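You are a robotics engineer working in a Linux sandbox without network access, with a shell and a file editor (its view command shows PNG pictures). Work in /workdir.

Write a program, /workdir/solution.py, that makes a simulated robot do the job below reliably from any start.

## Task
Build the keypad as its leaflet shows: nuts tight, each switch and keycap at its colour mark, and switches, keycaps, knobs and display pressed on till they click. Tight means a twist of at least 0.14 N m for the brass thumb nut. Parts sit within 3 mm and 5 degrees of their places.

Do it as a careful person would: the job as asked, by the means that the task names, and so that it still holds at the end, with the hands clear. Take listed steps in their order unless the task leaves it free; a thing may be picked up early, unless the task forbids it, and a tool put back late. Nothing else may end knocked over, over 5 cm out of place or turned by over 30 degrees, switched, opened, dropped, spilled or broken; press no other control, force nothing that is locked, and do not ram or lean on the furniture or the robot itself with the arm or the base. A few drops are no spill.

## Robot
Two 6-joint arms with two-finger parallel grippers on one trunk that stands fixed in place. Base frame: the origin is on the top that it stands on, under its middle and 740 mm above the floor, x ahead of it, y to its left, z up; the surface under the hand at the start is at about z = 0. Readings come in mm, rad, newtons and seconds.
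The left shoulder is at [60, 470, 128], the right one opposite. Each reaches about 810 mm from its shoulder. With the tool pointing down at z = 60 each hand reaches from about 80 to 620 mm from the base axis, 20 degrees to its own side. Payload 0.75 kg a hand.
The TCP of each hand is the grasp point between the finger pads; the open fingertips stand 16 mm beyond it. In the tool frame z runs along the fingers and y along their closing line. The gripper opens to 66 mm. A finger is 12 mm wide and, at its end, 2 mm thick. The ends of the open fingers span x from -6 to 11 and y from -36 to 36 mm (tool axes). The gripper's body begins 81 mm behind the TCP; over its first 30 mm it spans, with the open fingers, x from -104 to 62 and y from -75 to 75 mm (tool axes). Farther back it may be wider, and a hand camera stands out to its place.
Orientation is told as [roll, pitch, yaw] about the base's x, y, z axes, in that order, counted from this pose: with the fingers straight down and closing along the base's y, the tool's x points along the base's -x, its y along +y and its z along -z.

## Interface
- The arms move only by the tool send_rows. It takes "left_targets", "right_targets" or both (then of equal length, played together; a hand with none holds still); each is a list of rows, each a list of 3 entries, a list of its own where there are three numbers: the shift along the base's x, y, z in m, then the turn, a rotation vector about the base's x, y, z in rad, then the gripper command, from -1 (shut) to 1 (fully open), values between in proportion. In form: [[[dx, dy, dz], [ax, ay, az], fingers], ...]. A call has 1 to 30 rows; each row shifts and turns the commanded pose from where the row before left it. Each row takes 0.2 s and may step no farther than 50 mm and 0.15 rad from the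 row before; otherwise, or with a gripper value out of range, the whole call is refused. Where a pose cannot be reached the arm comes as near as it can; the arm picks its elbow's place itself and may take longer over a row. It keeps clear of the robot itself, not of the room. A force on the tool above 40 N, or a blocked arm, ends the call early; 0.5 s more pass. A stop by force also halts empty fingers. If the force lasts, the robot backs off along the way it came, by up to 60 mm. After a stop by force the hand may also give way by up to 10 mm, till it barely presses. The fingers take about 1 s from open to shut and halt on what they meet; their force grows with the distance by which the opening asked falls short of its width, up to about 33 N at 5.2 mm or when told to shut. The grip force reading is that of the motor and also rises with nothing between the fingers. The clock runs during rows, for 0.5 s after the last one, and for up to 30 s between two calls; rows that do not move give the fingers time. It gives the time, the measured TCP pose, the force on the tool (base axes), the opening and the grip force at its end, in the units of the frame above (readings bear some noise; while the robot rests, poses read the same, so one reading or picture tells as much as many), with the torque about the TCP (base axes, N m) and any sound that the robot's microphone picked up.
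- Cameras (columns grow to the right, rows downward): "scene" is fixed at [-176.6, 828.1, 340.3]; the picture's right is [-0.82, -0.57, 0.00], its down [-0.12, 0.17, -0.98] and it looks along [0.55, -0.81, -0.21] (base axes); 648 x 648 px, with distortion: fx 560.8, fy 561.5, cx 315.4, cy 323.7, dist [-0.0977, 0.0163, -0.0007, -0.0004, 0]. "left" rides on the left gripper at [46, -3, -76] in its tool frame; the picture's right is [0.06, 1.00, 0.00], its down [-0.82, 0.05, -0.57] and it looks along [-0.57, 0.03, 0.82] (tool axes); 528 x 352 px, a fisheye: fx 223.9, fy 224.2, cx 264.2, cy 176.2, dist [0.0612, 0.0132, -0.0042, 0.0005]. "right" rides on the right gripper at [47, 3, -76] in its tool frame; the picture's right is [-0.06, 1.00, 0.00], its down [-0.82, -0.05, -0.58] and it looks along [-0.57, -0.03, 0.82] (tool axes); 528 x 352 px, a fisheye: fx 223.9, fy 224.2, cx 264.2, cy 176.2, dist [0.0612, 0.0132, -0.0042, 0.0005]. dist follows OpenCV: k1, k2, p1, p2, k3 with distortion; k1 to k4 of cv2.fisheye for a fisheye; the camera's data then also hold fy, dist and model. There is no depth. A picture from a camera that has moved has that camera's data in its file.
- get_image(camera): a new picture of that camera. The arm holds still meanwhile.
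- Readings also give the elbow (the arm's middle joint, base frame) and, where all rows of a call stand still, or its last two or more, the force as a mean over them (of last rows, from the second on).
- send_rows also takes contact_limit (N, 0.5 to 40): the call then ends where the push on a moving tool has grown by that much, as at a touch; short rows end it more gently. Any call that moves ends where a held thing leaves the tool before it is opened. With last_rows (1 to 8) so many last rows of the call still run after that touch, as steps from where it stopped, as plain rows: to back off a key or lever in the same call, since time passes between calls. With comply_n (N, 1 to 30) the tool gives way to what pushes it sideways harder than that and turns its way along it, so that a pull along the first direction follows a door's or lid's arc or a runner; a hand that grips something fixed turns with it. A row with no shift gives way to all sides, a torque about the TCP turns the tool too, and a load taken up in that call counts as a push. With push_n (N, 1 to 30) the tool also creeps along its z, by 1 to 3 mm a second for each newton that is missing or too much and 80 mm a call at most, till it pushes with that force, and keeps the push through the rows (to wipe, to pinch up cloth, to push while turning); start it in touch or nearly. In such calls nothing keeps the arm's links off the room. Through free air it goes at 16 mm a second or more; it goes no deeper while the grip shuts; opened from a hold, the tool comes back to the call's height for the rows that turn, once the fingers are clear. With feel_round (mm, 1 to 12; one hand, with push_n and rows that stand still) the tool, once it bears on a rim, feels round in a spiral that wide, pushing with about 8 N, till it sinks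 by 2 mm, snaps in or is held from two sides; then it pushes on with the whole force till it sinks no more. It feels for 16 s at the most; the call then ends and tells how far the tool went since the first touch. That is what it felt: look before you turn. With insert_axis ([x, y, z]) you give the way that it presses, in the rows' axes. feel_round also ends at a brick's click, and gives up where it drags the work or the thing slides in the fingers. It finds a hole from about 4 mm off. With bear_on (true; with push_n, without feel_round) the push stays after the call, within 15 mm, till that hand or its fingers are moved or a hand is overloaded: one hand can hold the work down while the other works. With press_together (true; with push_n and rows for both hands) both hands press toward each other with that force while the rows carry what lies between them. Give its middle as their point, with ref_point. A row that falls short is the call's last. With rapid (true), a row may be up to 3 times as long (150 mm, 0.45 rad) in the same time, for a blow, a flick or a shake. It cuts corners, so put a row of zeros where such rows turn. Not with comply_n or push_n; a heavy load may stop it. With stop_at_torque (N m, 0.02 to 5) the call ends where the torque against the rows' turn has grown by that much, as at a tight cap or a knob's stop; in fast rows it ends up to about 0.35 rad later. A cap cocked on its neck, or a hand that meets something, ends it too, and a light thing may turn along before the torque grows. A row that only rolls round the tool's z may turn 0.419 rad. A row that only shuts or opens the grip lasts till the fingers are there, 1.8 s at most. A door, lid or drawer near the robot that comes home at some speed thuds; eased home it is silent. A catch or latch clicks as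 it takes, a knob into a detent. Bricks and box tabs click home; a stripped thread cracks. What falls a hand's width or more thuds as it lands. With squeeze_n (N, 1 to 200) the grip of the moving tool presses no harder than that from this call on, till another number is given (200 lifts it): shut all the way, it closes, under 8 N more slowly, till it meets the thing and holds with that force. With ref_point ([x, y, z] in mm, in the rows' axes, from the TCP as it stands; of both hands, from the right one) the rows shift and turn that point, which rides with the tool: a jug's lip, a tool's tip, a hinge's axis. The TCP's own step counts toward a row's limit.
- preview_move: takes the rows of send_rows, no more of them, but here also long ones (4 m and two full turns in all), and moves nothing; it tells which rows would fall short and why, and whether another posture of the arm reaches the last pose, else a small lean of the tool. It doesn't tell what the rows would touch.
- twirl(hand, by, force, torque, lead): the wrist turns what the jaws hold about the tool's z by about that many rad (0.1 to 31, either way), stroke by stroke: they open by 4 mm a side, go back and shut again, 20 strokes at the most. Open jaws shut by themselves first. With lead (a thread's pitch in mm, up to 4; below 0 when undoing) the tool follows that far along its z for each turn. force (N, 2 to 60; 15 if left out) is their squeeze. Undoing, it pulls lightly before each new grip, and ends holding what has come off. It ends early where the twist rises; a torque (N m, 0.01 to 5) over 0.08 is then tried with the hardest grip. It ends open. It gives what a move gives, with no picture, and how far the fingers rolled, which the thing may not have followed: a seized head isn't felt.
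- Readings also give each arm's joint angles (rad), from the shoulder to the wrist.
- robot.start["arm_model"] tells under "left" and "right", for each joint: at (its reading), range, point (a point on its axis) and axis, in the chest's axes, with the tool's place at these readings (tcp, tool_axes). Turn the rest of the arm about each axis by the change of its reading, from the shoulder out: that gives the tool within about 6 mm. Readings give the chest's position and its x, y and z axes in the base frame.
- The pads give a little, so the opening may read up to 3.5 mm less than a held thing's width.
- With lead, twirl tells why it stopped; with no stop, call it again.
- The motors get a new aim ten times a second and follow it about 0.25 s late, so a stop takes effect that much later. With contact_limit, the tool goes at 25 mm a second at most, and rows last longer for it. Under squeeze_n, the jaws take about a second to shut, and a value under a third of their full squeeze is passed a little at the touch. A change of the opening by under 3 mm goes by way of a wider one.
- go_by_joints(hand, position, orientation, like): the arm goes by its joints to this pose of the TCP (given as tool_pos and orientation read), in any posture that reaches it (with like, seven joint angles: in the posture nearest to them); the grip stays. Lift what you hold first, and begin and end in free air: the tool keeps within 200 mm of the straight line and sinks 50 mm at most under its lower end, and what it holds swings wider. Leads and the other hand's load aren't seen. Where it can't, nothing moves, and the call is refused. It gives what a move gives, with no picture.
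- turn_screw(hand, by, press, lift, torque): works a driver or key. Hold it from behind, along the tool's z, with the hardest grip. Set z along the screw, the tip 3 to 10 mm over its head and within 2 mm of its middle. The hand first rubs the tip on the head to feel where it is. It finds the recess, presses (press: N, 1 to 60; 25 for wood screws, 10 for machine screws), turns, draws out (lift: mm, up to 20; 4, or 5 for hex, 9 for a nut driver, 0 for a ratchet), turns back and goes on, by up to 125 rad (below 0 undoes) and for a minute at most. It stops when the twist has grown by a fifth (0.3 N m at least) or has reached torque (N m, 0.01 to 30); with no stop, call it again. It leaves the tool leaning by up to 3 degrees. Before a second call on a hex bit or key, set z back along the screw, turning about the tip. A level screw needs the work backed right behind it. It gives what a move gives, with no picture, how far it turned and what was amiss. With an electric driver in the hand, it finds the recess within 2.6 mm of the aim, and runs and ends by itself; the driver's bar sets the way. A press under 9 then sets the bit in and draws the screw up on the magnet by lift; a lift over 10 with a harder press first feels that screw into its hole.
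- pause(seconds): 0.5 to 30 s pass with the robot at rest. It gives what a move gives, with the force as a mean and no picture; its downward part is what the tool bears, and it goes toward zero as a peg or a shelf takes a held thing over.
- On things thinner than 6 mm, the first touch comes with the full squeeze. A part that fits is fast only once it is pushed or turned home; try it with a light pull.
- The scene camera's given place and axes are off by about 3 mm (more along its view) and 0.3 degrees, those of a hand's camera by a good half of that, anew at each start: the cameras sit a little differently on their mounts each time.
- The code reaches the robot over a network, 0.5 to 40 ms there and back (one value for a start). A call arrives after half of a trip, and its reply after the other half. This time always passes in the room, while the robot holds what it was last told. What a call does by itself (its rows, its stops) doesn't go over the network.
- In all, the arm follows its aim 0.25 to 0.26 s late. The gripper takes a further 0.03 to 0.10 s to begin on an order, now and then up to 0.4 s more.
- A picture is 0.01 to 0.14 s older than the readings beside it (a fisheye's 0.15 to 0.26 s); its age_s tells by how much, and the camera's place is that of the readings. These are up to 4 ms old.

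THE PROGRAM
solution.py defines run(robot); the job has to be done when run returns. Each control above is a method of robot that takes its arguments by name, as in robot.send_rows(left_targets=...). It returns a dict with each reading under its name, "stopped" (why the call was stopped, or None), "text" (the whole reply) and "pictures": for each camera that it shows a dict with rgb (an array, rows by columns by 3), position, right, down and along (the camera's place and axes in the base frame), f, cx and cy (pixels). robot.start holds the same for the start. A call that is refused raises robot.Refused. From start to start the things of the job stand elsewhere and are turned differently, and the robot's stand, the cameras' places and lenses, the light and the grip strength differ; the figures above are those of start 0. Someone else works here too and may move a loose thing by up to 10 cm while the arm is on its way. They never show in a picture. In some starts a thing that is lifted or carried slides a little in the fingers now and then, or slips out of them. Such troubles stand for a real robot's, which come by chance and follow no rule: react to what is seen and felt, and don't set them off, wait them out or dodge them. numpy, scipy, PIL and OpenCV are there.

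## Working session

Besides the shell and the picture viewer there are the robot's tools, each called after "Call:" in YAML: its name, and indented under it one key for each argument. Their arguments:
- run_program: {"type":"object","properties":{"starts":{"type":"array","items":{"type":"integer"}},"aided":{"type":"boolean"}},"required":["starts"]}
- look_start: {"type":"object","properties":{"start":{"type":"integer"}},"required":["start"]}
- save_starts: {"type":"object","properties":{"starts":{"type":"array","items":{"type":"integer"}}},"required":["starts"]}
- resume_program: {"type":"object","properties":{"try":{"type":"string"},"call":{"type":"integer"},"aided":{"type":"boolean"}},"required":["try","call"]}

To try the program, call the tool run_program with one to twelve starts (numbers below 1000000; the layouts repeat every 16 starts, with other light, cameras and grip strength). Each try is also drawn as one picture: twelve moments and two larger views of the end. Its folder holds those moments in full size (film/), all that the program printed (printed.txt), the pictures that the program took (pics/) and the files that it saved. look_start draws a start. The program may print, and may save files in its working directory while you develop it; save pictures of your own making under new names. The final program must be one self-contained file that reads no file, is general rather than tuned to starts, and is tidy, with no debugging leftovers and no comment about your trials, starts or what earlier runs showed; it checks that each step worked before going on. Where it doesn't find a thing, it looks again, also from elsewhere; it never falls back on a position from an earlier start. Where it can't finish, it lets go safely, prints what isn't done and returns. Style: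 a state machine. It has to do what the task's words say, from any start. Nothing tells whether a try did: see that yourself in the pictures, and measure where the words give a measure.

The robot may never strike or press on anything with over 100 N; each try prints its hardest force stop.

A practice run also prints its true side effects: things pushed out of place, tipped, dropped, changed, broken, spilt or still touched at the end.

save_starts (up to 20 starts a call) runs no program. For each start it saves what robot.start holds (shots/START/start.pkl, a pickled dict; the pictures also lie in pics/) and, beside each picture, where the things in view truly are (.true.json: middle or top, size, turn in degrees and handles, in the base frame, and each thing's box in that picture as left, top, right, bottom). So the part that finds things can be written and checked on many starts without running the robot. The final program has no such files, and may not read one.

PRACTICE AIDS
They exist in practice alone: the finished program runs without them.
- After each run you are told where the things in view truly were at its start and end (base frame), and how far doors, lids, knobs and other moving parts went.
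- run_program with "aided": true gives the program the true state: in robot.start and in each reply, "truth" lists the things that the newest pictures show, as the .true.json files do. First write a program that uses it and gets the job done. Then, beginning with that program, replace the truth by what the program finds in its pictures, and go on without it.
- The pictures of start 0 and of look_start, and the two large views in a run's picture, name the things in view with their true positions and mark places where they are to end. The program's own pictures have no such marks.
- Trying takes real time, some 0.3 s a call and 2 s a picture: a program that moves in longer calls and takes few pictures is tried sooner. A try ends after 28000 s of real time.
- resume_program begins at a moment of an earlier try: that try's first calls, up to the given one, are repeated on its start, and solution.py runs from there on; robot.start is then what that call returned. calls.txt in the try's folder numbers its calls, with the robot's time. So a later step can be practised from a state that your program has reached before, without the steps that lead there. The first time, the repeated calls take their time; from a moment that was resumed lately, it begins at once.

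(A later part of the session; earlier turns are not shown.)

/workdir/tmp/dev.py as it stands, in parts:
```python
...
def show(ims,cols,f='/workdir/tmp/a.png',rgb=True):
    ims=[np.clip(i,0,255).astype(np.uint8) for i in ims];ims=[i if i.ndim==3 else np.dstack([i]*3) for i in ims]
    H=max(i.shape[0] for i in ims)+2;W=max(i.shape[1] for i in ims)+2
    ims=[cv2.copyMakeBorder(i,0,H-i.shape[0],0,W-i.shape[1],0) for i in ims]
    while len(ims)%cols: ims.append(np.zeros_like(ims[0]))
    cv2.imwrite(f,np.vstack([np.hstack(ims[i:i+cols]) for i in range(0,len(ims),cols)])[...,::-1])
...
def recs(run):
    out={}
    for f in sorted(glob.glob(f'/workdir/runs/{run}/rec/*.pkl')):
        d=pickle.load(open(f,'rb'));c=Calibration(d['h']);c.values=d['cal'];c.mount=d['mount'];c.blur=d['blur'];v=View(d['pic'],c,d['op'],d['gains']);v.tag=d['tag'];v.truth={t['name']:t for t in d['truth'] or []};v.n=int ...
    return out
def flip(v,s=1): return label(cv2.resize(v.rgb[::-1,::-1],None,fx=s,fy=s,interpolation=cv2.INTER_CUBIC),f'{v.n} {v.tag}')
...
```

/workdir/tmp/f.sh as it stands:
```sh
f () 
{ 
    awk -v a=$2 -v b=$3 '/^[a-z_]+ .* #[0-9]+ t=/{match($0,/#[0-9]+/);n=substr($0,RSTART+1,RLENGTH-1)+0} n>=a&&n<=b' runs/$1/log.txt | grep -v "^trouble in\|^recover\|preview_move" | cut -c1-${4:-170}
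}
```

```bash
cd /workdir; cat src/d_boards.py
```

```text
# ---------------------------------------------------------------- the large parts, followed by their outlines

def score_image(view, name):
    """An image that is high on things of this look and low around them."""
    if name not in view.scores:
        red, green, blue = cv2.split(view.rgb)
        brightest = np.maximum(np.maximum(red, green), blue)
        greenness = 2 * np.maximum(green - np.maximum(red, blue), 0)
        view.scores.update(green=greenness, plain=-greenness,
                           pink=np.maximum(np.minimum(red - green, 3 * (blue - green) + 30), 0),
                           orange=np.maximum(red - green / 2 - blue / 2, 0), bright=brightest, dark=-brightest)
    return view.scores[name]


def square(length, width, height=0.0, middle=(0, 0)):
    corners = np.array([(-1, -1), (1, -1), (1, 1), (-1, 1)]) * (length / 2, width / 2) + middle
    return np.c_[corners, np.full(4, height)]


def circle(diameter, height, middle=(0, 0)):
    angles = np.arange(18) * np.pi / 9
    return np.c_[diameter / 2 * np.c_[np.cos(angles), np.sin(angles)] + middle, np.full(18, height)]


def block(ring, bottom):
    """The lowest and the highest corner of the box under a ring."""
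    return np.array([np.r_[ring.min(axis=0)[:2], bottom], ring.max(axis=0)])


class Outline:
    """Points on the top edge of a solid or of a hole in it; the look tells the solid from what lies beside it."""

    def __init__(self, look, ring, depth=0.0, hole=False, step=3.0):
        self.look, self.ring, self.depth, self.hole, self.step = look, ring, depth, hole, step
        ring = ring[::-1] if hole else ring
        if len(ring) == 4:
            self.points, self.directions = trace(np.vstack([ring, ring[:1]]), step, margin=1.5)
        else:
            self.points, self.directions = ring, unit(np.roll(ring, -1, axis=0) - np.roll(ring, 1, axis=0))
        self.outward = np.cross(self.directions, (0, 0, 1))

    def shifted(self, by):
        return Outline(self.look, self.ring + by, self.depth, self.hole, self.step)


class Board:
    """A large flat part.

    seat is its origin in the case's frame, blocks hide its outlines, and areas are (look, ring, weight) for the
    search from above."""

    def __init__(self, name, size, seat, outlines, blocks, areas):
        self.name, self.size, self.seat = name, np.array(size, float), np.array(seat, float)
        self.outlines, self.blocks, self.areas = outlines, blocks, areas
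        top = square(*size)
        self.rim = trace(np.vstack([top, top[:1]]), 10.0)[0]


NEAR, WIDE = (6, 4, 3, 2, 2), (16, 12, 8, 6, 4, 3, 2, 2)    # how far edges are sought, in pixels, round by round
COLOURS = ("red", "brown", "blue", "white", "green", "yellow")
KEY_X = dict(zip(COLOURS, (np.arange(6) - 2.5) * 19.05))
RACK_TOP, CASE_FEET = 20.0, 2.0
STUD_X, STUD_Y, STUD_TOP = (-76, 76), -15.0, 22.0
ENCODERS = [(-104, 14), (104, 14)]
RIM = square(244, 6, 15.5, (0, 32))
MARKS = {colour: square(14.2, 5.5, 2, (x, -12.2)) for colour, x in KEY_X.items()}
HEADER = square(12, 5, 5.6, (0, 16))
COMPONENTS = [HEADER, square(10, 10, 2.8, (-57, 18))] + [square(12, 12, 8.1, at) for at in ENCODERS]
INSET = np.array([(0.3,), (-0.3,)])     # keeps a block from hiding its own outline
CASE = Board("case", (244, 70, 10), (0, 0, 0),
             [Outline("dark", square(244, 70, 10), 10), Outline("orange", RIM, 5.5)],
             [block(RIM, 10) + INSET],
             [("dark", square(244, 64, 10, (0, -3)), 1), ("orange", RIM, 10)])
CIRCUIT = Board("circuit board", (232, 56, 1.6), (0, STUD_Y + 13, 10),
                [Outline("green", square(232, 56, 1.6), 1.6)]
                + [Outline("plain", ring, ring[0, 2] - 1.6, step=2.0) for ring in COMPONENTS]
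                + [Outline("green", circle(5.8, 1.6, (x, -13)), 1.6, hole=True) for x in STUD_X],
                [block(ring, 1) + INSET for ring in COMPONENTS] + [block(square(7, 7, 20, at), 2) for at in ENCODERS],
                [("green", square(232, 56, 1.6), 1)] + [("green", ring, -6) for ring in COMPONENTS])
DAMPER = Board("damper", (172, 28, 3), (0, STUD_Y, 11.6),
               [Outline("pink", square(172, 28, 3), 3), Outline("pink", square(112.6, 16.6, 3), 3, hole=True)]
               + [Outline("pink", circle(5.8, 3, (x, 0)), 3, hole=True) for x in STUD_X], [],
               [("pink", square(172, 28, 3), 1), ("pink", square(112, 16, 3), -1.5)])
PLATE = Board("switch plate", (176, 31, 2), (0, STUD_Y, 14.6),
              [Outline("dark", square(176, 31, 2), 2)]
              + [Outline("bright", ring, step=1.5) for colour, ring in MARKS.items() if colour != "brown"], [],
              [("dark", square(176, 31, 2), 1), ("dark", square(190, 45, 2), -0.4)]
              + [(colour, MARKS[colour], 10) for colour in ("red", "blue", "green", "yellow")])
BOARDS = (CIRCUIT, DAMPER, PLATE)


def stack(boards, blocks=()):
    """The case with these boards on it, as one part."""
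    outlines, blocks = list(CASE.outlines), CASE.blocks + list(blocks)
    for board in boards:
        blocks += [entry + board.seat for entry in board.blocks]
        blocks.append(block(square(*board.size), 0) + board.seat + INSET)
        shown = {CIRCUIT: board.outlines[:-2], DAMPER: board.outlines[:PLATE not in boards], PLATE: board.outlines[1:]}[board]
        outlines += [outline.shifted(board.seat) for outline in shown]
    areas = [("green", square(232, 56, 11.6, CIRCUIT.seat[:2]), 1), ("orange", RIM, 10),
             ("green", square(*PLATE.size, PLATE.seat[:2]), -1)]
    return Board("keypad", CASE.size, CASE.seat, outlines, blocks, areas if boards else CASE.areas)


def hidden(eye, points, blocks):
    """Which points the blocks hide from the eye."""
    result = np.zeros(len(points), bool)
    toward = eye - points
    toward[np.abs(toward) < 1e-6] = 1e-6
    for low, high in blocks:
        first, second = (low - points) / toward, (high - points) / toward
        enter, leave = np.minimum(first, second).max(axis=1), np.maximum(first, second).min(axis=1)
        result |= (enter < leave) & (leave > 0.01) & (enter < 1)
    return result


def measure_outlines(view, board, frame, reach):
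    """Finds the outlines near where they are expected.

    Returns the points in the part's frame, where the picture has them, weighted edge normals, whether they lie on
    edges that run along or across the part, and how many points of either sort should have shown."""
    eye = apply(inverse(frame), view.camera[:3, 3])
    rows, expected = [], 0
    for outline in board.outlines:
        # Where a side shows, a narrow one blurs into the top edge; of a wide one the lower edge is taken.
        drop = np.outer((np.sum((eye - outline.points) * outline.outward, axis=1) > 0) * outline.depth, (0, 0, 1))
        directions = outline.directions @ frame[:3, :3].T
        pixels, normals = view.edge_normals(apply(frame, outline.points), directions)
        side = np.abs(np.sum((view.project(apply(frame, outline.points - drop)) - pixels) * normals, axis=1))
        wide = (side > 5) | (outline.look in ("dark", "plain"))
        points = outline.points - drop * np.where(wide, 1, 0.5)[:, None]
        pixels, normals = view.edge_normals(apply(frame, points), directions)
        offsets, strength = find_edges(score_image(view, outline.look), pixels, normals, reach)
        found = pixels + normals * offsets[:, None]
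        usable = ~hidden(eye, points, board.blocks) & near_camera(view, apply(frame, points), 2.2)
        usable &= view.shows(found - 2.5 * normals) & view.shows(found + 2.5 * normals)
        sorts = np.abs(outline.directions[:, :2]) > 0.7
        expected += sorts[usable].sum(axis=0)
        usable &= (strength > 10) & (np.abs(offsets) < reach)
        weights = 1 / np.hypot(1, np.where(wide, np.minimum(side, 1.5), side))
        rows.append((points[usable], found[usable], (normals * weights[:, None])[usable], sorts[usable]))
    return [np.vstack(column) for column in zip(*rows)] + [expected]


def follow_outlines(views, board, frame, spreads, reaches=(8, 6, 4, 3, 2, 2)):
    """Fits a part's pose to pictures; spreads tells how far it may be off, in the part's own axes.

    Returns the pose, and the shares of its lengthwise and of its crosswise edges that the pictures bear out."""
    step = np.zeros(6)
    for reach in reaches:
        measured = [measure_outlines(view, board, frame @ pose(step[:3], step[3:]), reach) for view in views]

        def misses(values):
            trial = frame @ pose(values[:3], values[3:])
            return np.concatenate([np.sum((view.project(apply(trial, points)) - found) * normals, axis=1)
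                                   for view, (points, found, normals, *_) in zip(views, measured)])

        for _ in range(2):
            errors, slopes = jacobian(misses, step, [0.01] * 3 + [1e-4] * 3)
            step = step + robust_step(slopes, errors, reach / 4, step, np.array(spreads) / 3)
    good = np.vstack([entry[3] for entry in measured])[np.abs(errors) < 0.8].sum(axis=0)
    follow_outlines.last=(good,sum(entry[4] for entry in measured))  #dbg
    return frame @ pose(step[:3], step[3:]), good / (5 + sum(entry[4] for entry in measured))


def look_mask(view, look):
    """1 where a picture has this look, below 0 where it has not."""
    if look == "dark":
        return np.clip((105 + score_image(view, look)) / 20, -1, 1) * ~colour_mask(view.rgb, "green").astype(bool)
    if look in ("green", "pink"):
        return np.clip((score_image(view, look) - 22) / 12, -1, 1)
    return 1.2 * cv2.dilate(colour_mask(view.rgb, look), np.ones((3, 3), np.uint8)).astype(np.float32) - 0.2


def seen_from_above(views, images, grid):
    """The mean of the images where they show the grid's points, and the sum of their weights."""
    total, weights = 0, 0
    for view, image in zip(views, images):
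        pixels = view.project(grid)
        weight = view.shows(pixels) & near_camera(view, grid, 1.5)
        weight = weight * (view.camera[2, 3] - grid[..., 2]) / np.linalg.norm(grid - view.camera[:3, 3], axis=-1)
        total, weights = total + (sample(image, pixels).T * weight.T ** 2).T, weights + weight ** 2
    return (total.T / (weights.T + 1e-3)).T.astype(np.float32), weights


def search_board(views, board, floor, region=BENCH):
    """The score and the pose of the best match for a part that lies on a floor of this height."""
    cell, reach = 2.0, 66
    grid = ground_grid(region[0], region[1], floor + board.areas[0][1][0, 2] + 1, cell)
    evidence = {look: seen_from_above(views, [look_mask(view, look) for view in views], grid)[0]
                for look in {area[0] for area in board.areas}}
    best = []
    for yaw in np.radians(np.arange(0, 360, 4)):
        score = 0
        for look, image in evidence.items():
            kernel = np.zeros((2 * reach + 1, 2 * reach + 1), np.float32)
            for _, ring, weight in (area for area in board.areas if area[0] == look):
                corners = np.round((apply(level((0, 0, 0), yaw), ring)[:, 1::-1] / cell + reach) * 8).astype(np.int32)
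                kernel += weight * cv2.fillConvexPoly(np.zeros_like(kernel), corners, 1, shift=3)
            score = score + cv2.filter2D(image, -1, kernel, borderType=cv2.BORDER_CONSTANT)
        at = np.unravel_index(np.argmax(score), score.shape)
        best.append((score[at], level(np.r_[grid[at][:2], floor], yaw)))
    return max(best, key=lambda entry: entry[0])


def locate(views, board, floors, region):
    """Searches pictures for a large part, which may lean. Returns its pose and how well that is borne out."""
    leans = board in BOARDS
    spreads, found = (8, 8, 10, 0.45 if leans else 0.01, 0.05 if leans else 0.01, 0.05), []
    for floor in floors:
        seed = search_board(views, board, floor, region)[1]
        for roll in (0, 0.45, -0.45) if leans else (0,):
            found += [follow_outlines(views, board, seed @ level((0, 0, 0), yaw) @ pose(turn=(roll, 0, 0)), spreads, WIDE[1:])
                      for yaw in (0, np.pi)]
            frame, shares = max(found, key=lambda entry: min(entry[1]))
            if min(shares) > 0.48:
                log('  locate',board.name,len(found),ps(frame),shares.round(2))  #dbg
                return frame, shares
    log('  locate (poor)',board.name,ps(frame),shares.round(2))  #dbg
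    return frame, shares
```

```bash
cd /workdir; cat > tmp/v1.py <<'E'
exec(open('/workdir/tmp/dev.py').read())
V=recs('028_start41');W=recs('028_start43')
show([flip(V[n],1.4) for n in (188,200,208)]+[flip(W[n],1.4) for n in (205,228,232)],2)
E
python3 tmp/v1.py
```

```text
(no output)
```

View /workdir/tmp/a.png

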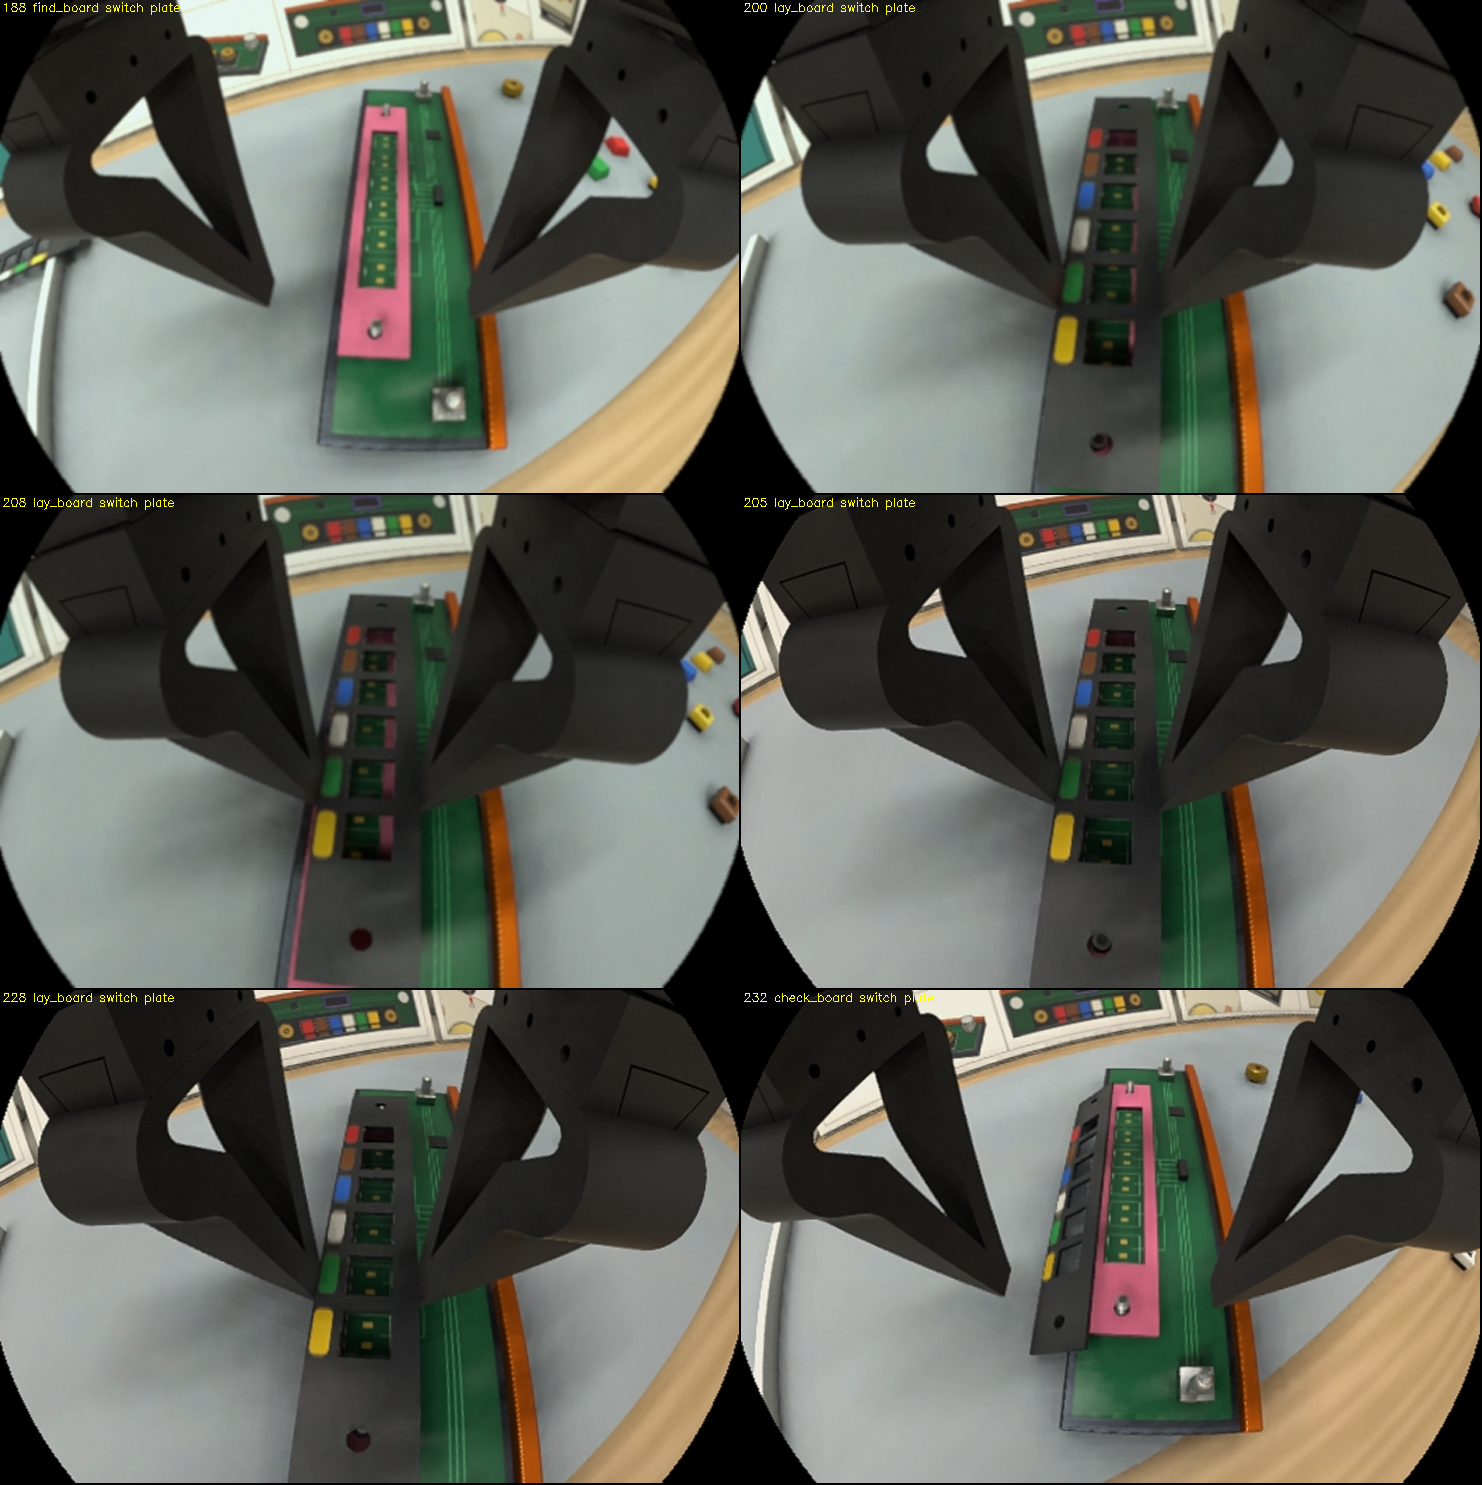

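```bash
cd /workdir; . tmp/f.sh; f 028_start46 130 245 200; echo =====;  f 028_start37 0 60 200 | head -20
```

```text
put_board_back circuit board #134 t=287 cpu=77 wall=580
    felt after 28.7 lost 1.3 push 3.6
  awkward 0.18 goal None None
find_board circuit board #150 t=308 cpu=77 wall=609
  locate circuit board 2 [128.2 181.7  -1.4] [ -5.5  -0.2 -89.9] [0.95 0.65]
  locate circuit board 2 [127.7 181.2  -1.2] [  2.8  -0.8 -89.9] [0.9  0.69]
  case #158 [325.2   3.8   8.5] [  0.   -0.4 157.3] by [-0.2  0.1 -0.1] 0.93 0.90 [231  46] [243  46]
  board #160 [128.6 180.9  -0.7] [ -1.5  -0.1 -89.8] [0.95 0.9 ] [205  81] [211  85]
pick_board circuit board #160 t=326 cpu=80 wall=636
    felt after 4.1 lost 3.4 push 10.7
  shut 0.0 [ 0.6  0.9 -5. ]
TROUBLE the fingers missed the circuit board 
  awkward 0.19 goal None None
find_board circuit board #168 t=339 cpu=80 wall=647
  locate circuit board 2 [134.8 181.8  -1.5] [ -5.3   0.1 -86.2] [0.95 0.59]
  locate circuit board 2 [134.4 181.7  -1.4] [  1.2  -0.5 -86.1] [0.91 0.65]
  case #176 [325.    4.    8.5] [  0.   -0.3 157.3] by [ 0.3 -0.1  0. ] 0.90 0.90 [224  46] [243  46]
  board #178 [135.4 180.9  -0.8] [ -1.5  -0.1 -86.1] [0.92 0.89] [199  80] [211  85]
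pick_board circuit board #178 t=358 cpu=82 wall=671
    felt after 5.0 lost 2.5 push 10.9
  shut 55.0 [ 0.9  2.5 -3.9]
lay_board circuit board #185 t=368 cpu=82 wall=681
  #186 send_rows  | stopped in row 29 (left hand): the held thing left the tool; the commanded pose is now the measured one
TROUBLE the left arm was stopped on its way: stopped in row 29 (left hand): the held thing left the tool; the commanded pose is now the measured one 
lose_part circuit board #188 t=377 cpu=82 wall=693
the circuit board slipped out of the fingers
  awkward 0.18 goal None None
find_board circuit board #189 t=379 cpu=82 wall=694
  locate circuit board 2 [326.1   8.4  29.4] [ -8.2   0.8 160.2] [0.91 0.82]
  locate circuit board 2 [326.    8.4  28.6] [ -6.4   0.2 160.2] [0.91 0.87]
  board #196 [326.5   9.   28.6] [ -5.7  -0.1 160.2] [0.94 0.9 ] [208  82] [216  86]
pick_board circuit board #196 t=396 cpu=85 wall=717
    felt after 6.8 lost 3.2 push 4.4
  shut 4.2 [-0.1  2.5  0.2]
put_board_back circuit board #205 t=411 cpu=85 wall=732
    felt after 23.5 lost 1.5 push 10.0
  awkward 0.18 goal None None
find_board circuit board #219 t=432 cpu=85 wall=761
  locate circuit board 2 [123.  181.6  -1.9] [ -3.5  -0.6 -90.3] [0.94 0.67]
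  locate circuit board 2 [123.1 180.5  -1.6] [ -4.5  -0.4 -90.2] [0.97 0.61]
  case #227 [325.2   3.8   8.3] [  0.   -0.4 157.3] by [-0.2  0.1 -0.2] 0.94 0.84 [233  43] [243  46]
  board #229 [123.4 179.3  -0.4] [ -1.7  -0.2 -90.2] [0.95 0.86] [210  78] [216  86]
pick_board circuit board #229 t=453 cpu=87 wall=796
    felt after 6.7 lost 3.3 push 19.2
  shut 54.5 [-0.4  2.2 -3.9]
lay_board circuit board #239 t=471 cpu=87 wall=819
  #240 send_rows  | stopped in row 19 (left hand): the held thing left the tool; the commanded pose is now the measured one
TROUBLE the left arm was stopped on its way: stopped in row 19 (left hand): the held thing left the tool; the commanded pose is now the measured one 
lose_part circuit board #242 t=478 cpu=88 wall=829
the circuit board slipped out of the fingers
finish  #243 t=479 cpu=88 wall=831
not done: circuit board, damper, switch plate, grey knob, brown switch, brown cap, brass nut, white switch, grey knob, white cap, purple display, brass nut
END t=488
=====
survey circuit board #0 t=0 cpu=2 wall=0
  aligned left 0.72 [ 0.    0.1  -0.71 -2.69  0.58 -0.31  0.12  0.24 -0.06  0.1 ] [-0.3  0.4 -1.   6.4] touches [] -> []
  locate circuit board 2 [195.5 287.1  19.7] [  0.1  -0.3 -90.7] [0.81 0.59]
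  locate damper 2 [276.8 285.   20.1] [ -0.6   0.4 -90.8] [0.82 0.69]
  locate switch plate 2 [340.4 284.4  19.9] [ -2.    0.2 -90.7] [0.56 0.62]
  aligned right 0.72 [ 0.   -0.93  0.69  2.81  0.11  2.34  0.72  0.06  0.03 -0.01] [-0.4  2.   1.9  1.7  0.4 -0.4 -4.2] touches [] -> []
  locate (poor) case [  52.2 -445.1    2.8] [ -0.  -0. 152.] [0.04 0.26]
TROUBLE the right hand cannot look at [  52. -445.    3.] 
survey circuit board #59 t=114 cpu=34 wall=235
  aligned left 0.75 [-0.    0.08 -0.52 -2.57  0.61 -0.48  0.27  0.2  -0.09  0.11] [-0.2  0.4 -1.   6.1] touches [] -> []
  locate circuit board 2 [194.7 288.9  19.3] [  0.1  -0.4 -90.5] [0.83 0.56]
  locate damper 2 [276.1 286.5  19.9] [ -0.2   0.4 -90.7] [0.83 0.71]
  locate switch plate 2 [339.7 285.5  19.7] [ -1.7   0.4 -90.6] [0.59 0.65]
  aligned right 0.69 [ 0.   -1.19  1.09  2.9  -0.31  2.31  0.75  0.13  0.03 -0.01] [-0.2  1.9  1.4  2.1  0.7 -0.8 -4.1] touches [] -> []
  locate (poor) case [  37.6 -490.3   -1.4] [-0.   0.1 90.8] [0.02 0.65]
TROUBLE the right hand cannot look at [  38. -490.   -1.] 
```

```bash
cd /workdir; . tmp/f.sh; f 028_start36 300 450 200 | cut -c1-200 | head -90
```

```text
find_part grey knob #305 t=627 cpu=109 wall=1072
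  inspect ('knob', 'grey') [ 365. -287.   14.] [307, 309] {'capwhi': 0.65, 'knogre': np.float64(0.85)} [ 365.  -287.3    6.9] [-3. -1.  0.]
pick_part grey knob #309 t=636 cpu=113 wall=1088
  grip cost 0.00 direct True gap 34.69615506024416 [ 368.5 -287.3   28.2] [0. 0. 0.]
  pre #312 [ 364.3 -286.5    8. ] [0. 0. 0.] 0.73
  pre #315 [ 364.7 -286.     8. ] [0. 0. 0.] 0.72
  shut 19.0 off [-0.43  0.39 -0.73 -0.    0.   -0.  ]
check_hold grey knob #319 t=664 cpu=117 wall=1125
  hold #321 loose [-0.3  0.   3.4 -0.   2.4 -0.1] 0.22 taken [-1.6  0.2  4.1] 0.26 at [ 1.5  0.2 23.6]
align_part grey knob #321 t=669 cpu=118 wall=1134
  case #323 [326.3 -66.2   8. ] [  0.   -0.  -45.4] by [ 0.2  0.1 -0.2] 0.59 0.72 [57 42] [91 53]
  case #328 [326.5 -66.    8.2] [  0.1  -0.  -45.3] by [0.  0.3 0.2] 0.71 0.66 [157  49] [215  69]
  hover miss [-0.4  0.5  0.2 -0.1  0.1  0.3]
press_part grey knob #328 t=686 cpu=119 wall=1163
    press lightly 8.8 0.5/-1 3.3/-0 4.7/-0 6.8/0 8.7/4 8.7/8 8.9/10 8.9/11 9.0/12 9.1/14 9.1/12 9.6/15 11.1/16 12.1/15 15.2/15 17.6/14 20.3/15 22.1/17
  pressed False [ 1.1 -1.9 -6.5]
press_from_above grey knob #349 t=711 cpu=119 wall=1217
    press lightly 0.0 1.6/-1 3.6/-1 5.0/-0 7.2/-0 10.9/-1 13.3/-1 15.0/6 15.0/7 15.0/10 15.0/9 15.0/13 15.0/14 15.0/15 15.1/15 15.2/18 15.2/20 15.2/21 15.3/23
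  top press False [-0.7  1.3  3.4]
take_back grey knob #372 t=740 cpu=119 wall=1273
TROUBLE the grey knob is not home 
  awkward 0.00 goal None None
find_part grey knob #373 t=741 cpu=119 wall=1275
  inspect ('knob', 'grey') [262.  16.  35.] [375, 377] {'capwhi': 0.63} 
TROUBLE the grey knob is not where it had been 
  awkward 0.00 goal None None
find_part grey knob #385 t=776 cpu=130 wall=1319
  inspect ('knob', 'grey') [ 414. -325.   15.] [387] {'capwhi': 0.75, 'knogre': 0.9} [ 413.9 -324.7    8. ] [0. 0. 0.]
pick_part grey knob #387 t=779 cpu=131 wall=1323
  grip cost 0.00 direct True gap 34.69615506024416 [ 417.4 -324.7   28.2] [0. 0. 0.]
  pre #389 [ 413.7 -324.1    8. ] [0. 0. 0.] 0.78
  pre #391 [ 413.8 -324.1    8. ] [0. 0. 0.] 0.78
  shut 18.9 off [-0.13  0.9  -0.82 -0.    0.   -0.  ]
check_hold grey knob #397 t=802 cpu=134 wall=1346
  hold #399 loose [ 3.6 -0.3  1.  -0.1  7.9  0. ] 0.03 taken [ 3.2 -0.5  0. ] 0.00 at [ 6.6 -0.5 19.4]
align_part grey knob #399 t=807 cpu=135 wall=1354
  case #401 [326.5 -65.2   8.2] [  0.   -0.  -45.2] by [-0.6  0.6  0. ] 0.64 0.60 [56 35] [82 53]
  case #406 [326.4 -65.4   8.4] [  0.   -0.1 -45.3] by [ 0.1 -0.2  0.2] 0.67 0.56 [134  48] [196  81]
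  hover miss [-0.3 -0.6 -4.1 -0.3 -0.1 -0.1]
  hover miss [ 0.4 -0.6  0.7  0.2  0.3  0.1]
  hover miss [ 0.4  0.2  1.3  0.1 -0.2 -0. ]
press_part grey knob #412 t=843 cpu=136 wall=1396
    press lightly 7.7 0.5/1 2.2/1 3.4/7 3.5/11
  pressed False [-0.5  0.2 10.3]
  #418 send_rows  | the right tool went since the first touch: [-8.9, 6.4, -18.4] stopped in row 30 (right hand): it sank and bears again, or is held from two sides; the commanded pose is now the meas
  felt round False [-11.   -1.1  -8. ]
press_from_above grey knob #421 t=860 cpu=136 wall=1429
    press lightly 0.0 3.0/-0 3.2/0 3.6/1 7.2/0 9.5/0 10.7/1 11.6/0 15.1/3 15.2/7 15.2/10 15.2/8 15.2/8 15.3/12 15.3/15 15.4/16 15.4/18 15.4/20 15.4/23
  top press False [0.6 3.3 3.6]
take_back grey knob #445 t=892 cpu=136 wall=1487
TROUBLE the grey knob is not home 
  awkward 0.00 goal None None
find_part grey knob #446 t=894 cpu=136 wall=1488
  inspect ('knob', 'grey') [262.  17.  35.] [448, 450] {'capwhi': 0.66} 
TROUBLE the grey knob is not where it had been 
```

```bash
cd /workdir; for s in 32 34 35 39 40 47; do echo == $s; awk '/^(find_part|pick_part|check_hold|align_part|press_part|press_from_above|check_part|take_back|set_part_down|start_nut|find_board|move_case|recover|finish)/{on=($0 ~ /knob/)} on' runs/028_start$s/log.txt | grep -E "hold #|shut|press|felt round|on seat|TROUBLE|heard|DONE" | grep -v "^press" | cut -c1-200; done
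```

```text
== 32
  shut 19.3 off [-0.58 -0.54 -0.76 -0.   -0.   -0.01]
  hold #299 loose [-1.4 -0.2  0.8 -0.1 -4.7 -0. ] 0.40 taken [-0.1 -0.2  0. ] 0.41 at [ 2.8 -0.2 19.4]
  #316 send_rows  | heard: snap
    press lightly 10.4 0.1/-2 2.8/-1 4.2/-1 7.8/-0 9.3/-1 9.5/-2 12.1/-0 13.2/0 15.2/-0 16.8/3
  pressed True [-0.9 -1.2 -0. ]
  on seat 0.90 [-0.  -0.5] grey
DONE grey knob failures 0
  shut 18.7 off [-2.82 -1.21 -1.59  0.01 -0.   -0.01]
  hold #586 loose [-0.6 -0.   1.6 -0.  -0.2 -0. ] 0.29 taken [ 0.3 -0.1  0. ] 0.29 at [ 1.  -0.1 18.6]
    press lightly 10.8 2.7/1 3.2/1 4.8/0 6.9/2 7.0/8 6.8/10
  pressed False [-0.9 -0.1  9.8]
  #609 send_rows  | the right tool went since the first touch: [0.1, -0.4, -9.1] heard: snap stopped in row 12 (right hand): it sank and bears again, or is held from two sides; the commanded pose is n
  felt round True [ 0.3  0.5 -0.5]
  on seat 0.69 [0.  0.5] grey
DONE grey knob failures 0
== 34
  shut 18.3 off [ 0.17  0.77 -0.52 -0.    0.    0.01]
  hold #304 loose [-1.3 -0.3  0.7 -0.  -1.4  0. ] 0.41 taken [-0.7 -0.3  0. ] 0.42 at [ 3.  -0.3 19.7]
    press lightly 9.0 0.5/1 4.4/1 5.5/5 5.5/7 5.5/10
  pressed False [ 0.5 -0.3  9.7]
  #326 send_rows  | the right tool went since the first touch: [-3.2, -1.3, -12.6] heard: snap stopped in row 30 (right hand): it sank and bears again, or is held from two sides; the commanded pose is
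  felt round True [-1.8 -1.4 -2.9]
  on seat 0.83 [-0. -0.] grey
DONE grey knob failures 0
  shut 19.0 off [ 0.85 -1.3   0.1  -0.    0.   -0.  ]
  hold #593 loose [-0.4 -0.1  1.  -0.  -0.6 -0. ] 0.41 taken [ 0.2 -0.1  0. ] 0.41 at [ 4.5 -0.1 20.3]
    press lightly 8.5 0.9/-1 3.6/-1 4.3/-1 4.4/-1 4.8/-0 5.4/8 5.4/9 5.4/11
  pressed False [-0.5 -2.4 11.3]
  #608 send_rows  | the right tool went since the first touch: [-0.1, -0.8, -10.0] heard: snap stopped in row 13 (right hand): it sank and bears again, or is held from two sides; the commanded pose is
  felt round True [ 0.5  0.3 -1.6]
  on seat 0.65 [0.  0.6] grey
DONE grey knob failures 0
== 35
  shut 18.8 off [-0.45  0.05 -0.35 -0.    0.    0.  ]
  hold #306 loose [ 0.3 -0.2 -0.9 -0.   0.4 -0. ] 0.38 taken [-0.2 -0.3  0. ] 0.38 at [ 2.9 -0.3 19.8]
  #321 send_rows  | heard: snap
    press lightly 9.1 2.7/0 2.8/1 5.5/4 6.0/1 7.3/1 11.1/0 13.2/1 13.9/1 14.9/3 15.7/7
  pressed True [-0.1 -1.   0.1]
  on seat 0.63 [-0.  -0.5] grey
DONE grey knob failures 0
  shut 19.0 off [-0.91  0.26 -0.52 -0.01 -0.    0.  ]
  hold #523 loose [-1.   0.  -0.5 -0.  -2.8  0. ] 0.42 taken [-0.6  0.1  0. ] 0.46 at [ 2.   0.1 19.7]
  #541 send_rows  | heard: snap
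    press lightly 10.0 1.9/-1 3.7/-1 6.5/-2 9.5/-2 11.3/-1 13.6/-0 15.7/2 16.7/6
  pressed True [-0.5 -0.4 -0.8]
  on seat 0.89 [-0.  -0.5] grey
DONE grey knob failures 0
== 39
  shut 18.5 off [-0.52  0.32 -0.71 -0.   -0.01  0.  ]
  hold #278 loose [-0.6 -0.1  0.2 -0.1 -0.  -0. ] 0.36 taken [-0.5 -0.2  0. ] 0.36 at [ 2.5 -0.2 19.5]
  #291 send_rows  | heard: snap
    press lightly 7.0 1.5/-0 2.3/0 4.1/0 5.7/1 7.3/0 9.8/0 11.4/0 12.9/1
  pressed True [ 0.5 -0.6 -0.4]
  on seat 0.66 [ 0. -0.] grey
DONE grey knob failures 0
  shut 19.0 off [-0.31 -0.04 -0.61 -0.   -0.   -0.  ]
  hold #557 loose [-1.9 -0.3  0.7  0.  -3.6 -0.1] 0.34 taken [-0.8 -0.3  0. ] 0.36 at [ 2.4 -0.3 19.6]
  #573 send_rows  | heard: snap
    press lightly 10.4 1.5/-0 2.9/0 4.9/0 6.8/-0 8.4/1 10.1/1 11.9/0 14.6/1 15.6/4 16.6/8
  pressed True [-0.9  0.1 -0.1]
  on seat 0.81 [-0.  -0.6] grey
DONE grey knob failures 0
== 40
  shut 19.1 off [-0.36 -0.06 -1.08 -0.   -0.    0.  ]
  hold #211 loose [-0.9 -0.4  1.4 -0.   2.5 -0.1] 0.32 taken [-0.8 -0.6  0. ] 0.29 at [ 2.4 -0.6 19.1]
  shut 19.0 off [-0.51  0.29 -0.92 -0.   -0.   -0.01]
  hold #236 loose [-0.6 -0.2  0.4  0.  -0.3 -0.1] 0.33 taken [-0.4 -0.2  0. ] 0.33 at [ 2.6 -0.2 19.3]
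  #249 send_rows  | heard: snap
    press lightly 8.4 2.2/0 4.1/0 6.8/0 9.5/0 11.6/1 14.1/2 15.4/7
  pressed True [ 0.1 -0.4 -1. ]
  on seat 0.69 [0.1 1.1] grey
DONE grey knob failures 1
  shut 18.3 off [-0.03  0.41 -0.11 -0.   -0.   -0.  ]
  hold #586 loose [-0.2 -0.3  1.4 -0.1  1.1 -0. ] 0.35 taken [ 0.6 -0.3  0. ] 0.36 at [ 4.1 -0.3 20.1]
  #604 send_rows  | heard: snap
    press lightly 8.1 2.2/1 3.7/1 5.0/1 8.7/2 10.4/1 13.2/1 14.4/6
  pressed True [ 1.2 -0.4 -0.3]
  on seat 0.85 [0. 0.] grey
DONE grey knob failures 0
== 47
  shut 18.9 off [-0.2   0.18 -0.47  0.    0.    0.  ]
  hold #463 loose [-0.  -0.2  0.6 -0.   1.2 -0. ] 0.48 taken [-0.  -0.3  0. ] 0.48 at [ 3.3 -0.3 19.7]
    press lightly 9.2 -0.3/3 2.5/3 3.1/3 4.2/3 5.6/2 8.7/4 10.4/5 11.4/6 11.5/5 13.7/6 14.2/5 16.1/5 16.5/6 16.8/11 17.1/12 17.0/9 17.2/11 17.8/12 19.9/13
  pressed False [13.5  6.5 -1.5]
    press lightly 0.0 -0.2/1 2.4/1 4.1/2 6.7/2 7.2/1 14.5/2 14.5/2 16.0/2 19.1/2
  top press False [1.8 0.2 9.7]
TROUBLE the grey knob is not home 
TROUBLE the right hand cannot look at [496.  53.  34.] 
  shut 18.5 off [-0.62 -0.66 -0.3   0.    0.    0.  ]
  hold #537 loose [ 0.5 -0.2 -0.5  0.   2.3 -0. ] 0.45 taken [-0.3 -0.3  0. ] 0.44 at [ 2.5 -0.3 19.9]
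    press lightly 9.0 0.9/-0 2.3/3 2.2/2 2.5/6 4.8/2 5.9/1 6.9/3 8.3/3 9.8/4 11.1/7 12.3/4 13.2/5 13.8/4 15.6/5 16.9/10 17.3/5 18.0/9 18.8/12 18.7/10
  pressed False [13.8  4.4 -0.2]
    press lightly 0.0 0.2/1 1.1/1 6.9/1 9.9/0 9.9/1 12.8/1 16.1/0 18.7/5
  top press False [0.1 1.6 9.2]
TROUBLE the grey knob is not home 
TROUBLE the right hand cannot look at [496.  51.  33.] 
TROUBLE the grey knob had to be searched for anew 
```

```bash
cd /workdir; cat src/e_small.py
```

```text
# ---------------------------------------------------------------- the small parts, fitted by drawing them

BODY, BLACK = 0, 1
FINE = 3    # drawn points to a pixel's side
# Colour differences count more than differences of brightness.
CONTRAST = np.array([(0.35, 0.35, 0.35), (0.9, -0.9, 0), (0.5, 0.5, -1.0)], np.float32)


# The colour of each paint where the mat is MAT_GREY, and the least and the most light that it gives back.
PAINTS = {"red": ((172, 58, 52), 0.35, 1.5), "brown": ((118, 71, 48), 0.35, 1.4),
          "blue": ((56, 90, 160), 0.35, 1.5), "white": ((188, 182, 172), 0.5, 1.5),
          "green": ((60, 126, 68), 0.35, 1.5), "yellow": ((188, 150, 52), 0.35, 1.5),
          "brass": ((140, 103, 30), 0.25, 2.0), "grey": ((150, 149, 148), 0.3, 1.7),
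          "purple": ((100, 62, 160), 0.3, 1.5), "black": ((40, 39, 38), 0.2, 1.3)}


def nearest_shade(colours, paint):
    """The nearest colours that a paint can take in light, shade and gloss."""
    colour, least, most = PAINTS[paint]
    metric = CONTRAST.T @ CONTRAST
    toward, white = metric @ colour / (colour @ metric @ colour), metric.sum(axis=0) / metric.sum()
    gloss = 0
    for _ in range(4):
        shade = np.clip((colours - gloss) @ toward, least, most)[..., None] * colour
        gloss = np.clip((colours - shade) @ white, 0, 50)[..., None]
    return shade + gloss


def misfit(difference):
    """A robust measure of colour differences."""
    return np.log1p(np.sum((difference @ CONTRAST.T) ** 2, axis=-1) / 15 ** 2)


def shaded(background, rgb):
    """The background, darkened where a shadow explains the picture better."""
    share = np.sum(rgb * background, axis=-1) / (np.sum(background ** 2, axis=-1) + 1)
    return background * np.clip(share, 0.75, 1)[..., None]


class Shape:
    """A stack of solids, each given as (lower ring, upper ring, material, dark inlay on top or None)."""

    def __init__(self, solids, period, rests, mirrors=False):
        self.period, self.rests = period, rests     # the turn after which it looks alike; tilts it can lie at
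        self.mirrors = mirrors                      # whether its top may glare
        self.materials, self.faces, corners = [BODY], [], []
        for lower, upper, material, inlay in solids:
            count, group = len(lower), max(1, len(lower) // 6)
            faces = [([lower[i], lower[(i + 1) % count], upper[(i + 1) % count], upper[i]], material, i % group == 0)
                     for i in range(count)]
            faces += [(lower[::-1], material, True), (upper, material, True)]
            faces += [] if inlay is None else [(inlay, BLACK, True)]
            for ring, face_material, own_colour in faces:
                if own_colour:
                    self.materials.append(face_material)
                span = slice(len(corners), len(corners) + len(ring))
                self.faces.append((span, len(self.materials) - 1, lower[0, 2], upper[0, 2]))
                corners.extend(ring)
        self.corners, self.materials = np.array(corners), np.array(self.materials)
        self.anchors = np.array([self.corners[face[0]][0] for face in self.faces])
        self.normals = np.array([np.cross(*np.diff(self.corners[face[0]][:3], axis=0)) for face in self.faces])
        self.spans = np.array([face[2:] for face in self.faces])
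        # Colours to draw it in when only its edges matter.
        self.inks = np.zeros((len(self.materials) - 1, 3))
        for face, normal in zip(self.faces, unit(self.normals)):
            shade = 25 * abs(normal[2]) + 10 * bool(period) * abs(normal[0])
            self.inks[face[1] - 1] = np.array((100, 100, 100) if self.materials[face[1]] == BODY else (20, 20, 20)) + shade
        self.height = self.corners[:, 2].max()
        self.middle = np.array([0, 0, self.height / 2])
        self.size = np.ptp(self.corners, axis=0)

    def resting(self, at, floor, yaw=0.0, tilt=0.0):
        """Its pose when it lies on the floor with its middle over this point."""
        frame = level((0, 0, 0), yaw) @ pose(turn=(tilt, 0, 0))
        frame[:2, 3] = at[:2] - apply(frame, self.middle)[:2]
        frame[2, 3] = floor - self.lowest(frame)
        return frame

    def lowest(self, frame):
        return apply(frame, self.corners)[:, 2].min()

    def moved(self, frame, step):
        """The pose nudged about the part's middle."""
        return nudged(frame @ pose(self.middle), step) @ pose(-self.middle)


class Patch:
    """The piece of a picture around a small part."""

    def __init__(self, view, at, radius):
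        self.view = view
        self.scale = view.focal[0] / np.linalg.norm(at - view.camera[:3, 3])
        half = int(radius * self.scale) + 4
        self.corner, self.size = np.round(view.project(at)) - half, 2 * half + 1
        grid = self.corner + np.stack(np.meshgrid(np.arange(self.size), np.arange(self.size)), axis=-1)
        self.rgb, self.free = sample(view.rgb, grid), view.shows(grid).astype(np.float32)
        cell = np.arange(self.size * FINE) // FINE
        self.cells = (cell[:, None] * self.size + cell).ravel()

    def _draw(self, shape, frame, inks):
        """A finely drawn picture of the part, each face in its ink."""
        pixels = (self.view.project(apply(frame, shape.corners)) - self.corner + 0.5) * FINE - 0.5
        pixels = np.round(np.clip(pixels, -3000, 3000) * 8).astype(np.int32)
        eye = (self.view.camera[:3, 3] - frame[:3, 3]) @ frame[:3, :3]
        facing = np.flatnonzero(np.sum((eye - shape.anchors) * shape.normals, axis=1) > 0)
        farness = np.abs(np.clip(eye[2], shape.spans[facing, 0], shape.spans[facing, 1]) - eye[2])
        canvas = np.zeros((self.size * FINE, self.size * FINE, len(inks[0])), np.uint8)
        for index in facing[np.argsort(-farness, kind="stable")]:
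            span, label = shape.faces[index][:2]
            cv2.fillConvexPoly(canvas, pixels[span], inks[label - 1], shift=3)
        return canvas

    def cover(self, shape, frame):
        """Each pixel's share of the background and of each face."""
        count = len(shape.materials)
        labels = self._draw(shape, frame, [(label,) for label in range(1, count)]).ravel()
        shares = np.bincount(self.cells * count + labels, minlength=self.size ** 2 * count).astype(np.float32)
        return cv2.GaussianBlur(shares.reshape(self.size, self.size, count) / FINE ** 2, (0, 0), self.view.blur)

    def paint(self, shape, frame, colours, background):
        """The picture that the part would give."""
        drawn = self._draw(shape, frame, np.c_[colours / 1.25, np.full(len(colours), 255)].tolist())
        drawn = cv2.resize(drawn, (self.size, self.size), interpolation=cv2.INTER_AREA).astype(np.float32)
        drawn = cv2.GaussianBlur(drawn, (0, 0), self.view.blur)
        return 1.25 * drawn[..., :3] + (1 - drawn[..., 3:] / 255) * background

    def around(self, cover, margin):
        """The pixels on the part or within margin mm of it."""
        outside = (cover[..., 0] > 0.5).astype(np.uint8)
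        return cv2.distanceTransform(outside, cv2.DIST_L2, 3) < margin * self.scale + 2 * self.view.blur + 0.5

    def filled_in(self, hole):
        """The picture with the hole filled in from its surroundings."""
        total = np.dstack([self.rgb, np.ones_like(self.free)]) * (~hole * self.free)[..., None]
        near = cv2.GaussianBlur(total, (0, 0), 1.5)
        total = near + 0.02 * cv2.blur(near, (11, 11)) + 1e-4 * total.mean(axis=(0, 1))
        return total[..., :3] / (total[..., 3:] + 1e-12)

    def face_colours(self, cover, background, shape, paint):
        """The colour of each face that explains the picture best, kept near what its paint can look like."""
        faces = cover[..., 1:].reshape(self.size ** 2, -1)
        rest = (self.rgb - cover[..., :1] * background).reshape(-1, 3)
        weighted = faces.T * self.free.ravel()
        overlap, seen = weighted @ faces, weighted @ rest
        mean = seen.sum(axis=0) / (overlap.sum() + 1e-6)
        colours = np.linalg.solve(overlap + 0.3 * np.eye(len(overlap)), seen + 0.3 * mean)
        allowed = np.where(shape.materials[1:, None] == BLACK, nearest_shade(colours, "black"),
                           nearest_shade(colours, paint))
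        if shape.mirrors and colours[-2:].max() > 1.1 * MAT_GREY:
            allowed[-2:] = colours[-2:]
        return np.clip(allowed + np.clip(colours - allowed, -6, 6), 0, 315)


def fit_shape(patches, part, frame, spreads, margins=(3, 3, 2, 1, 0, 0, 0), prior=None):
    """Fits a small part's pose to pictures, from coarse to fine.

    spreads tells how far the pose may be off the prior; 0 holds a value. A margin tells, for one round,
    how far the pose may still be off."""
    shape, prior = SHAPES[part[0]], frame if prior is None else prior
    spreads = np.array(spreads, float)
    free = np.flatnonzero(spreads)
    step = step_to(prior @ pose(shape.middle), frame @ pose(shape.middle))
    probes = np.array([1, 1, 1.5, 0.1, 0.1, 0.1]) * 0.7 / patches[0].scale
    for margin in margins:
        slopes, errors = [], []
        for patch in patches:
            cover = patch.cover(shape, shape.moved(prior, step))
            region = patch.around(cover, margin)
            background = patch.filled_in(region)
            colours = patch.face_colours(cover, background, shape, part[1])

            def filtered(image):
                image = image @ CONTRAST.T * patch.free[..., None]
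                if margin:
                    image = cv2.GaussianBlur(image, (0, 0), 0.5 * margin * patch.scale)
                else:
                    image = image - 0.8 * cv2.blur(image, (9, 9))
                return image[region].ravel()

            def drawn(offset):
                return patch.paint(shape, shape.moved(prior, step + offset), colours, background)

            errors.append(filtered(drawn(0) - patch.rgb))
            slopes.append([filtered(drawn(probe / 2) - drawn(-probe / 2)) / probe.sum() for probe in np.diag(probes)[free]])
        change = robust_step(np.hstack(slopes).T, np.concatenate(errors), 40.0 if margin else 15.0, step[free],
                             spreads[free] / 4)
        limit = (3 + 2 * margin) * probes[free]
        step[free] += np.clip(1.3 * change, -limit, limit)
    return shape.moved(prior, step)


# tilts at which a part can lie are in degrees
SHAPES = {
    "switch": Shape([(square(12.2, 12.2, 0), square(13.8, 13.8, 1), BLACK, None),
                     (square(13.8, 13.8, 1), square(13.8, 13.8, 5), BLACK, None),
                     (square(15.6, 15.6, 5), square(13.9, 13.9, 11), BODY, square(7, 7, 11)),
                     (square(3.9, 1.3, 11), square(3.9, 1.3, 15), BODY, None),
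                     (square(1.3, 3.9, 11), square(1.3, 3.9, 15), BODY, None)], np.pi / 2, (0, 30, 70, 96, 120, 144)),
    "cap": Shape([(square(18, 18, 0), square(13.9, 13.9, 9.2), BODY, None)], np.pi / 2, (0, 20, 40, 102, 180)),
    "nut": Shape([(circle(11, 0), circle(11, 3.6), BODY, None),
                  (circle(19.6, 3.6), circle(19.6, 13), BODY, circle(5.5, 13))], 0, (0, 25, 110, 180), True),
    "knob": Shape([(circle(20, 0), circle(20, 12.8), BODY, None),
                   (circle(20, 12.8), circle(17.6, 14), BODY, None)], 0, (0, 25, 90), True),
    "display": Shape([(square(37.5, 17.6, 0), square(37.5, 17.6, 9), BODY, square(31.9, 11.8, 9))], np.pi,
                     (0, 25, 90, 180), True),
}
```

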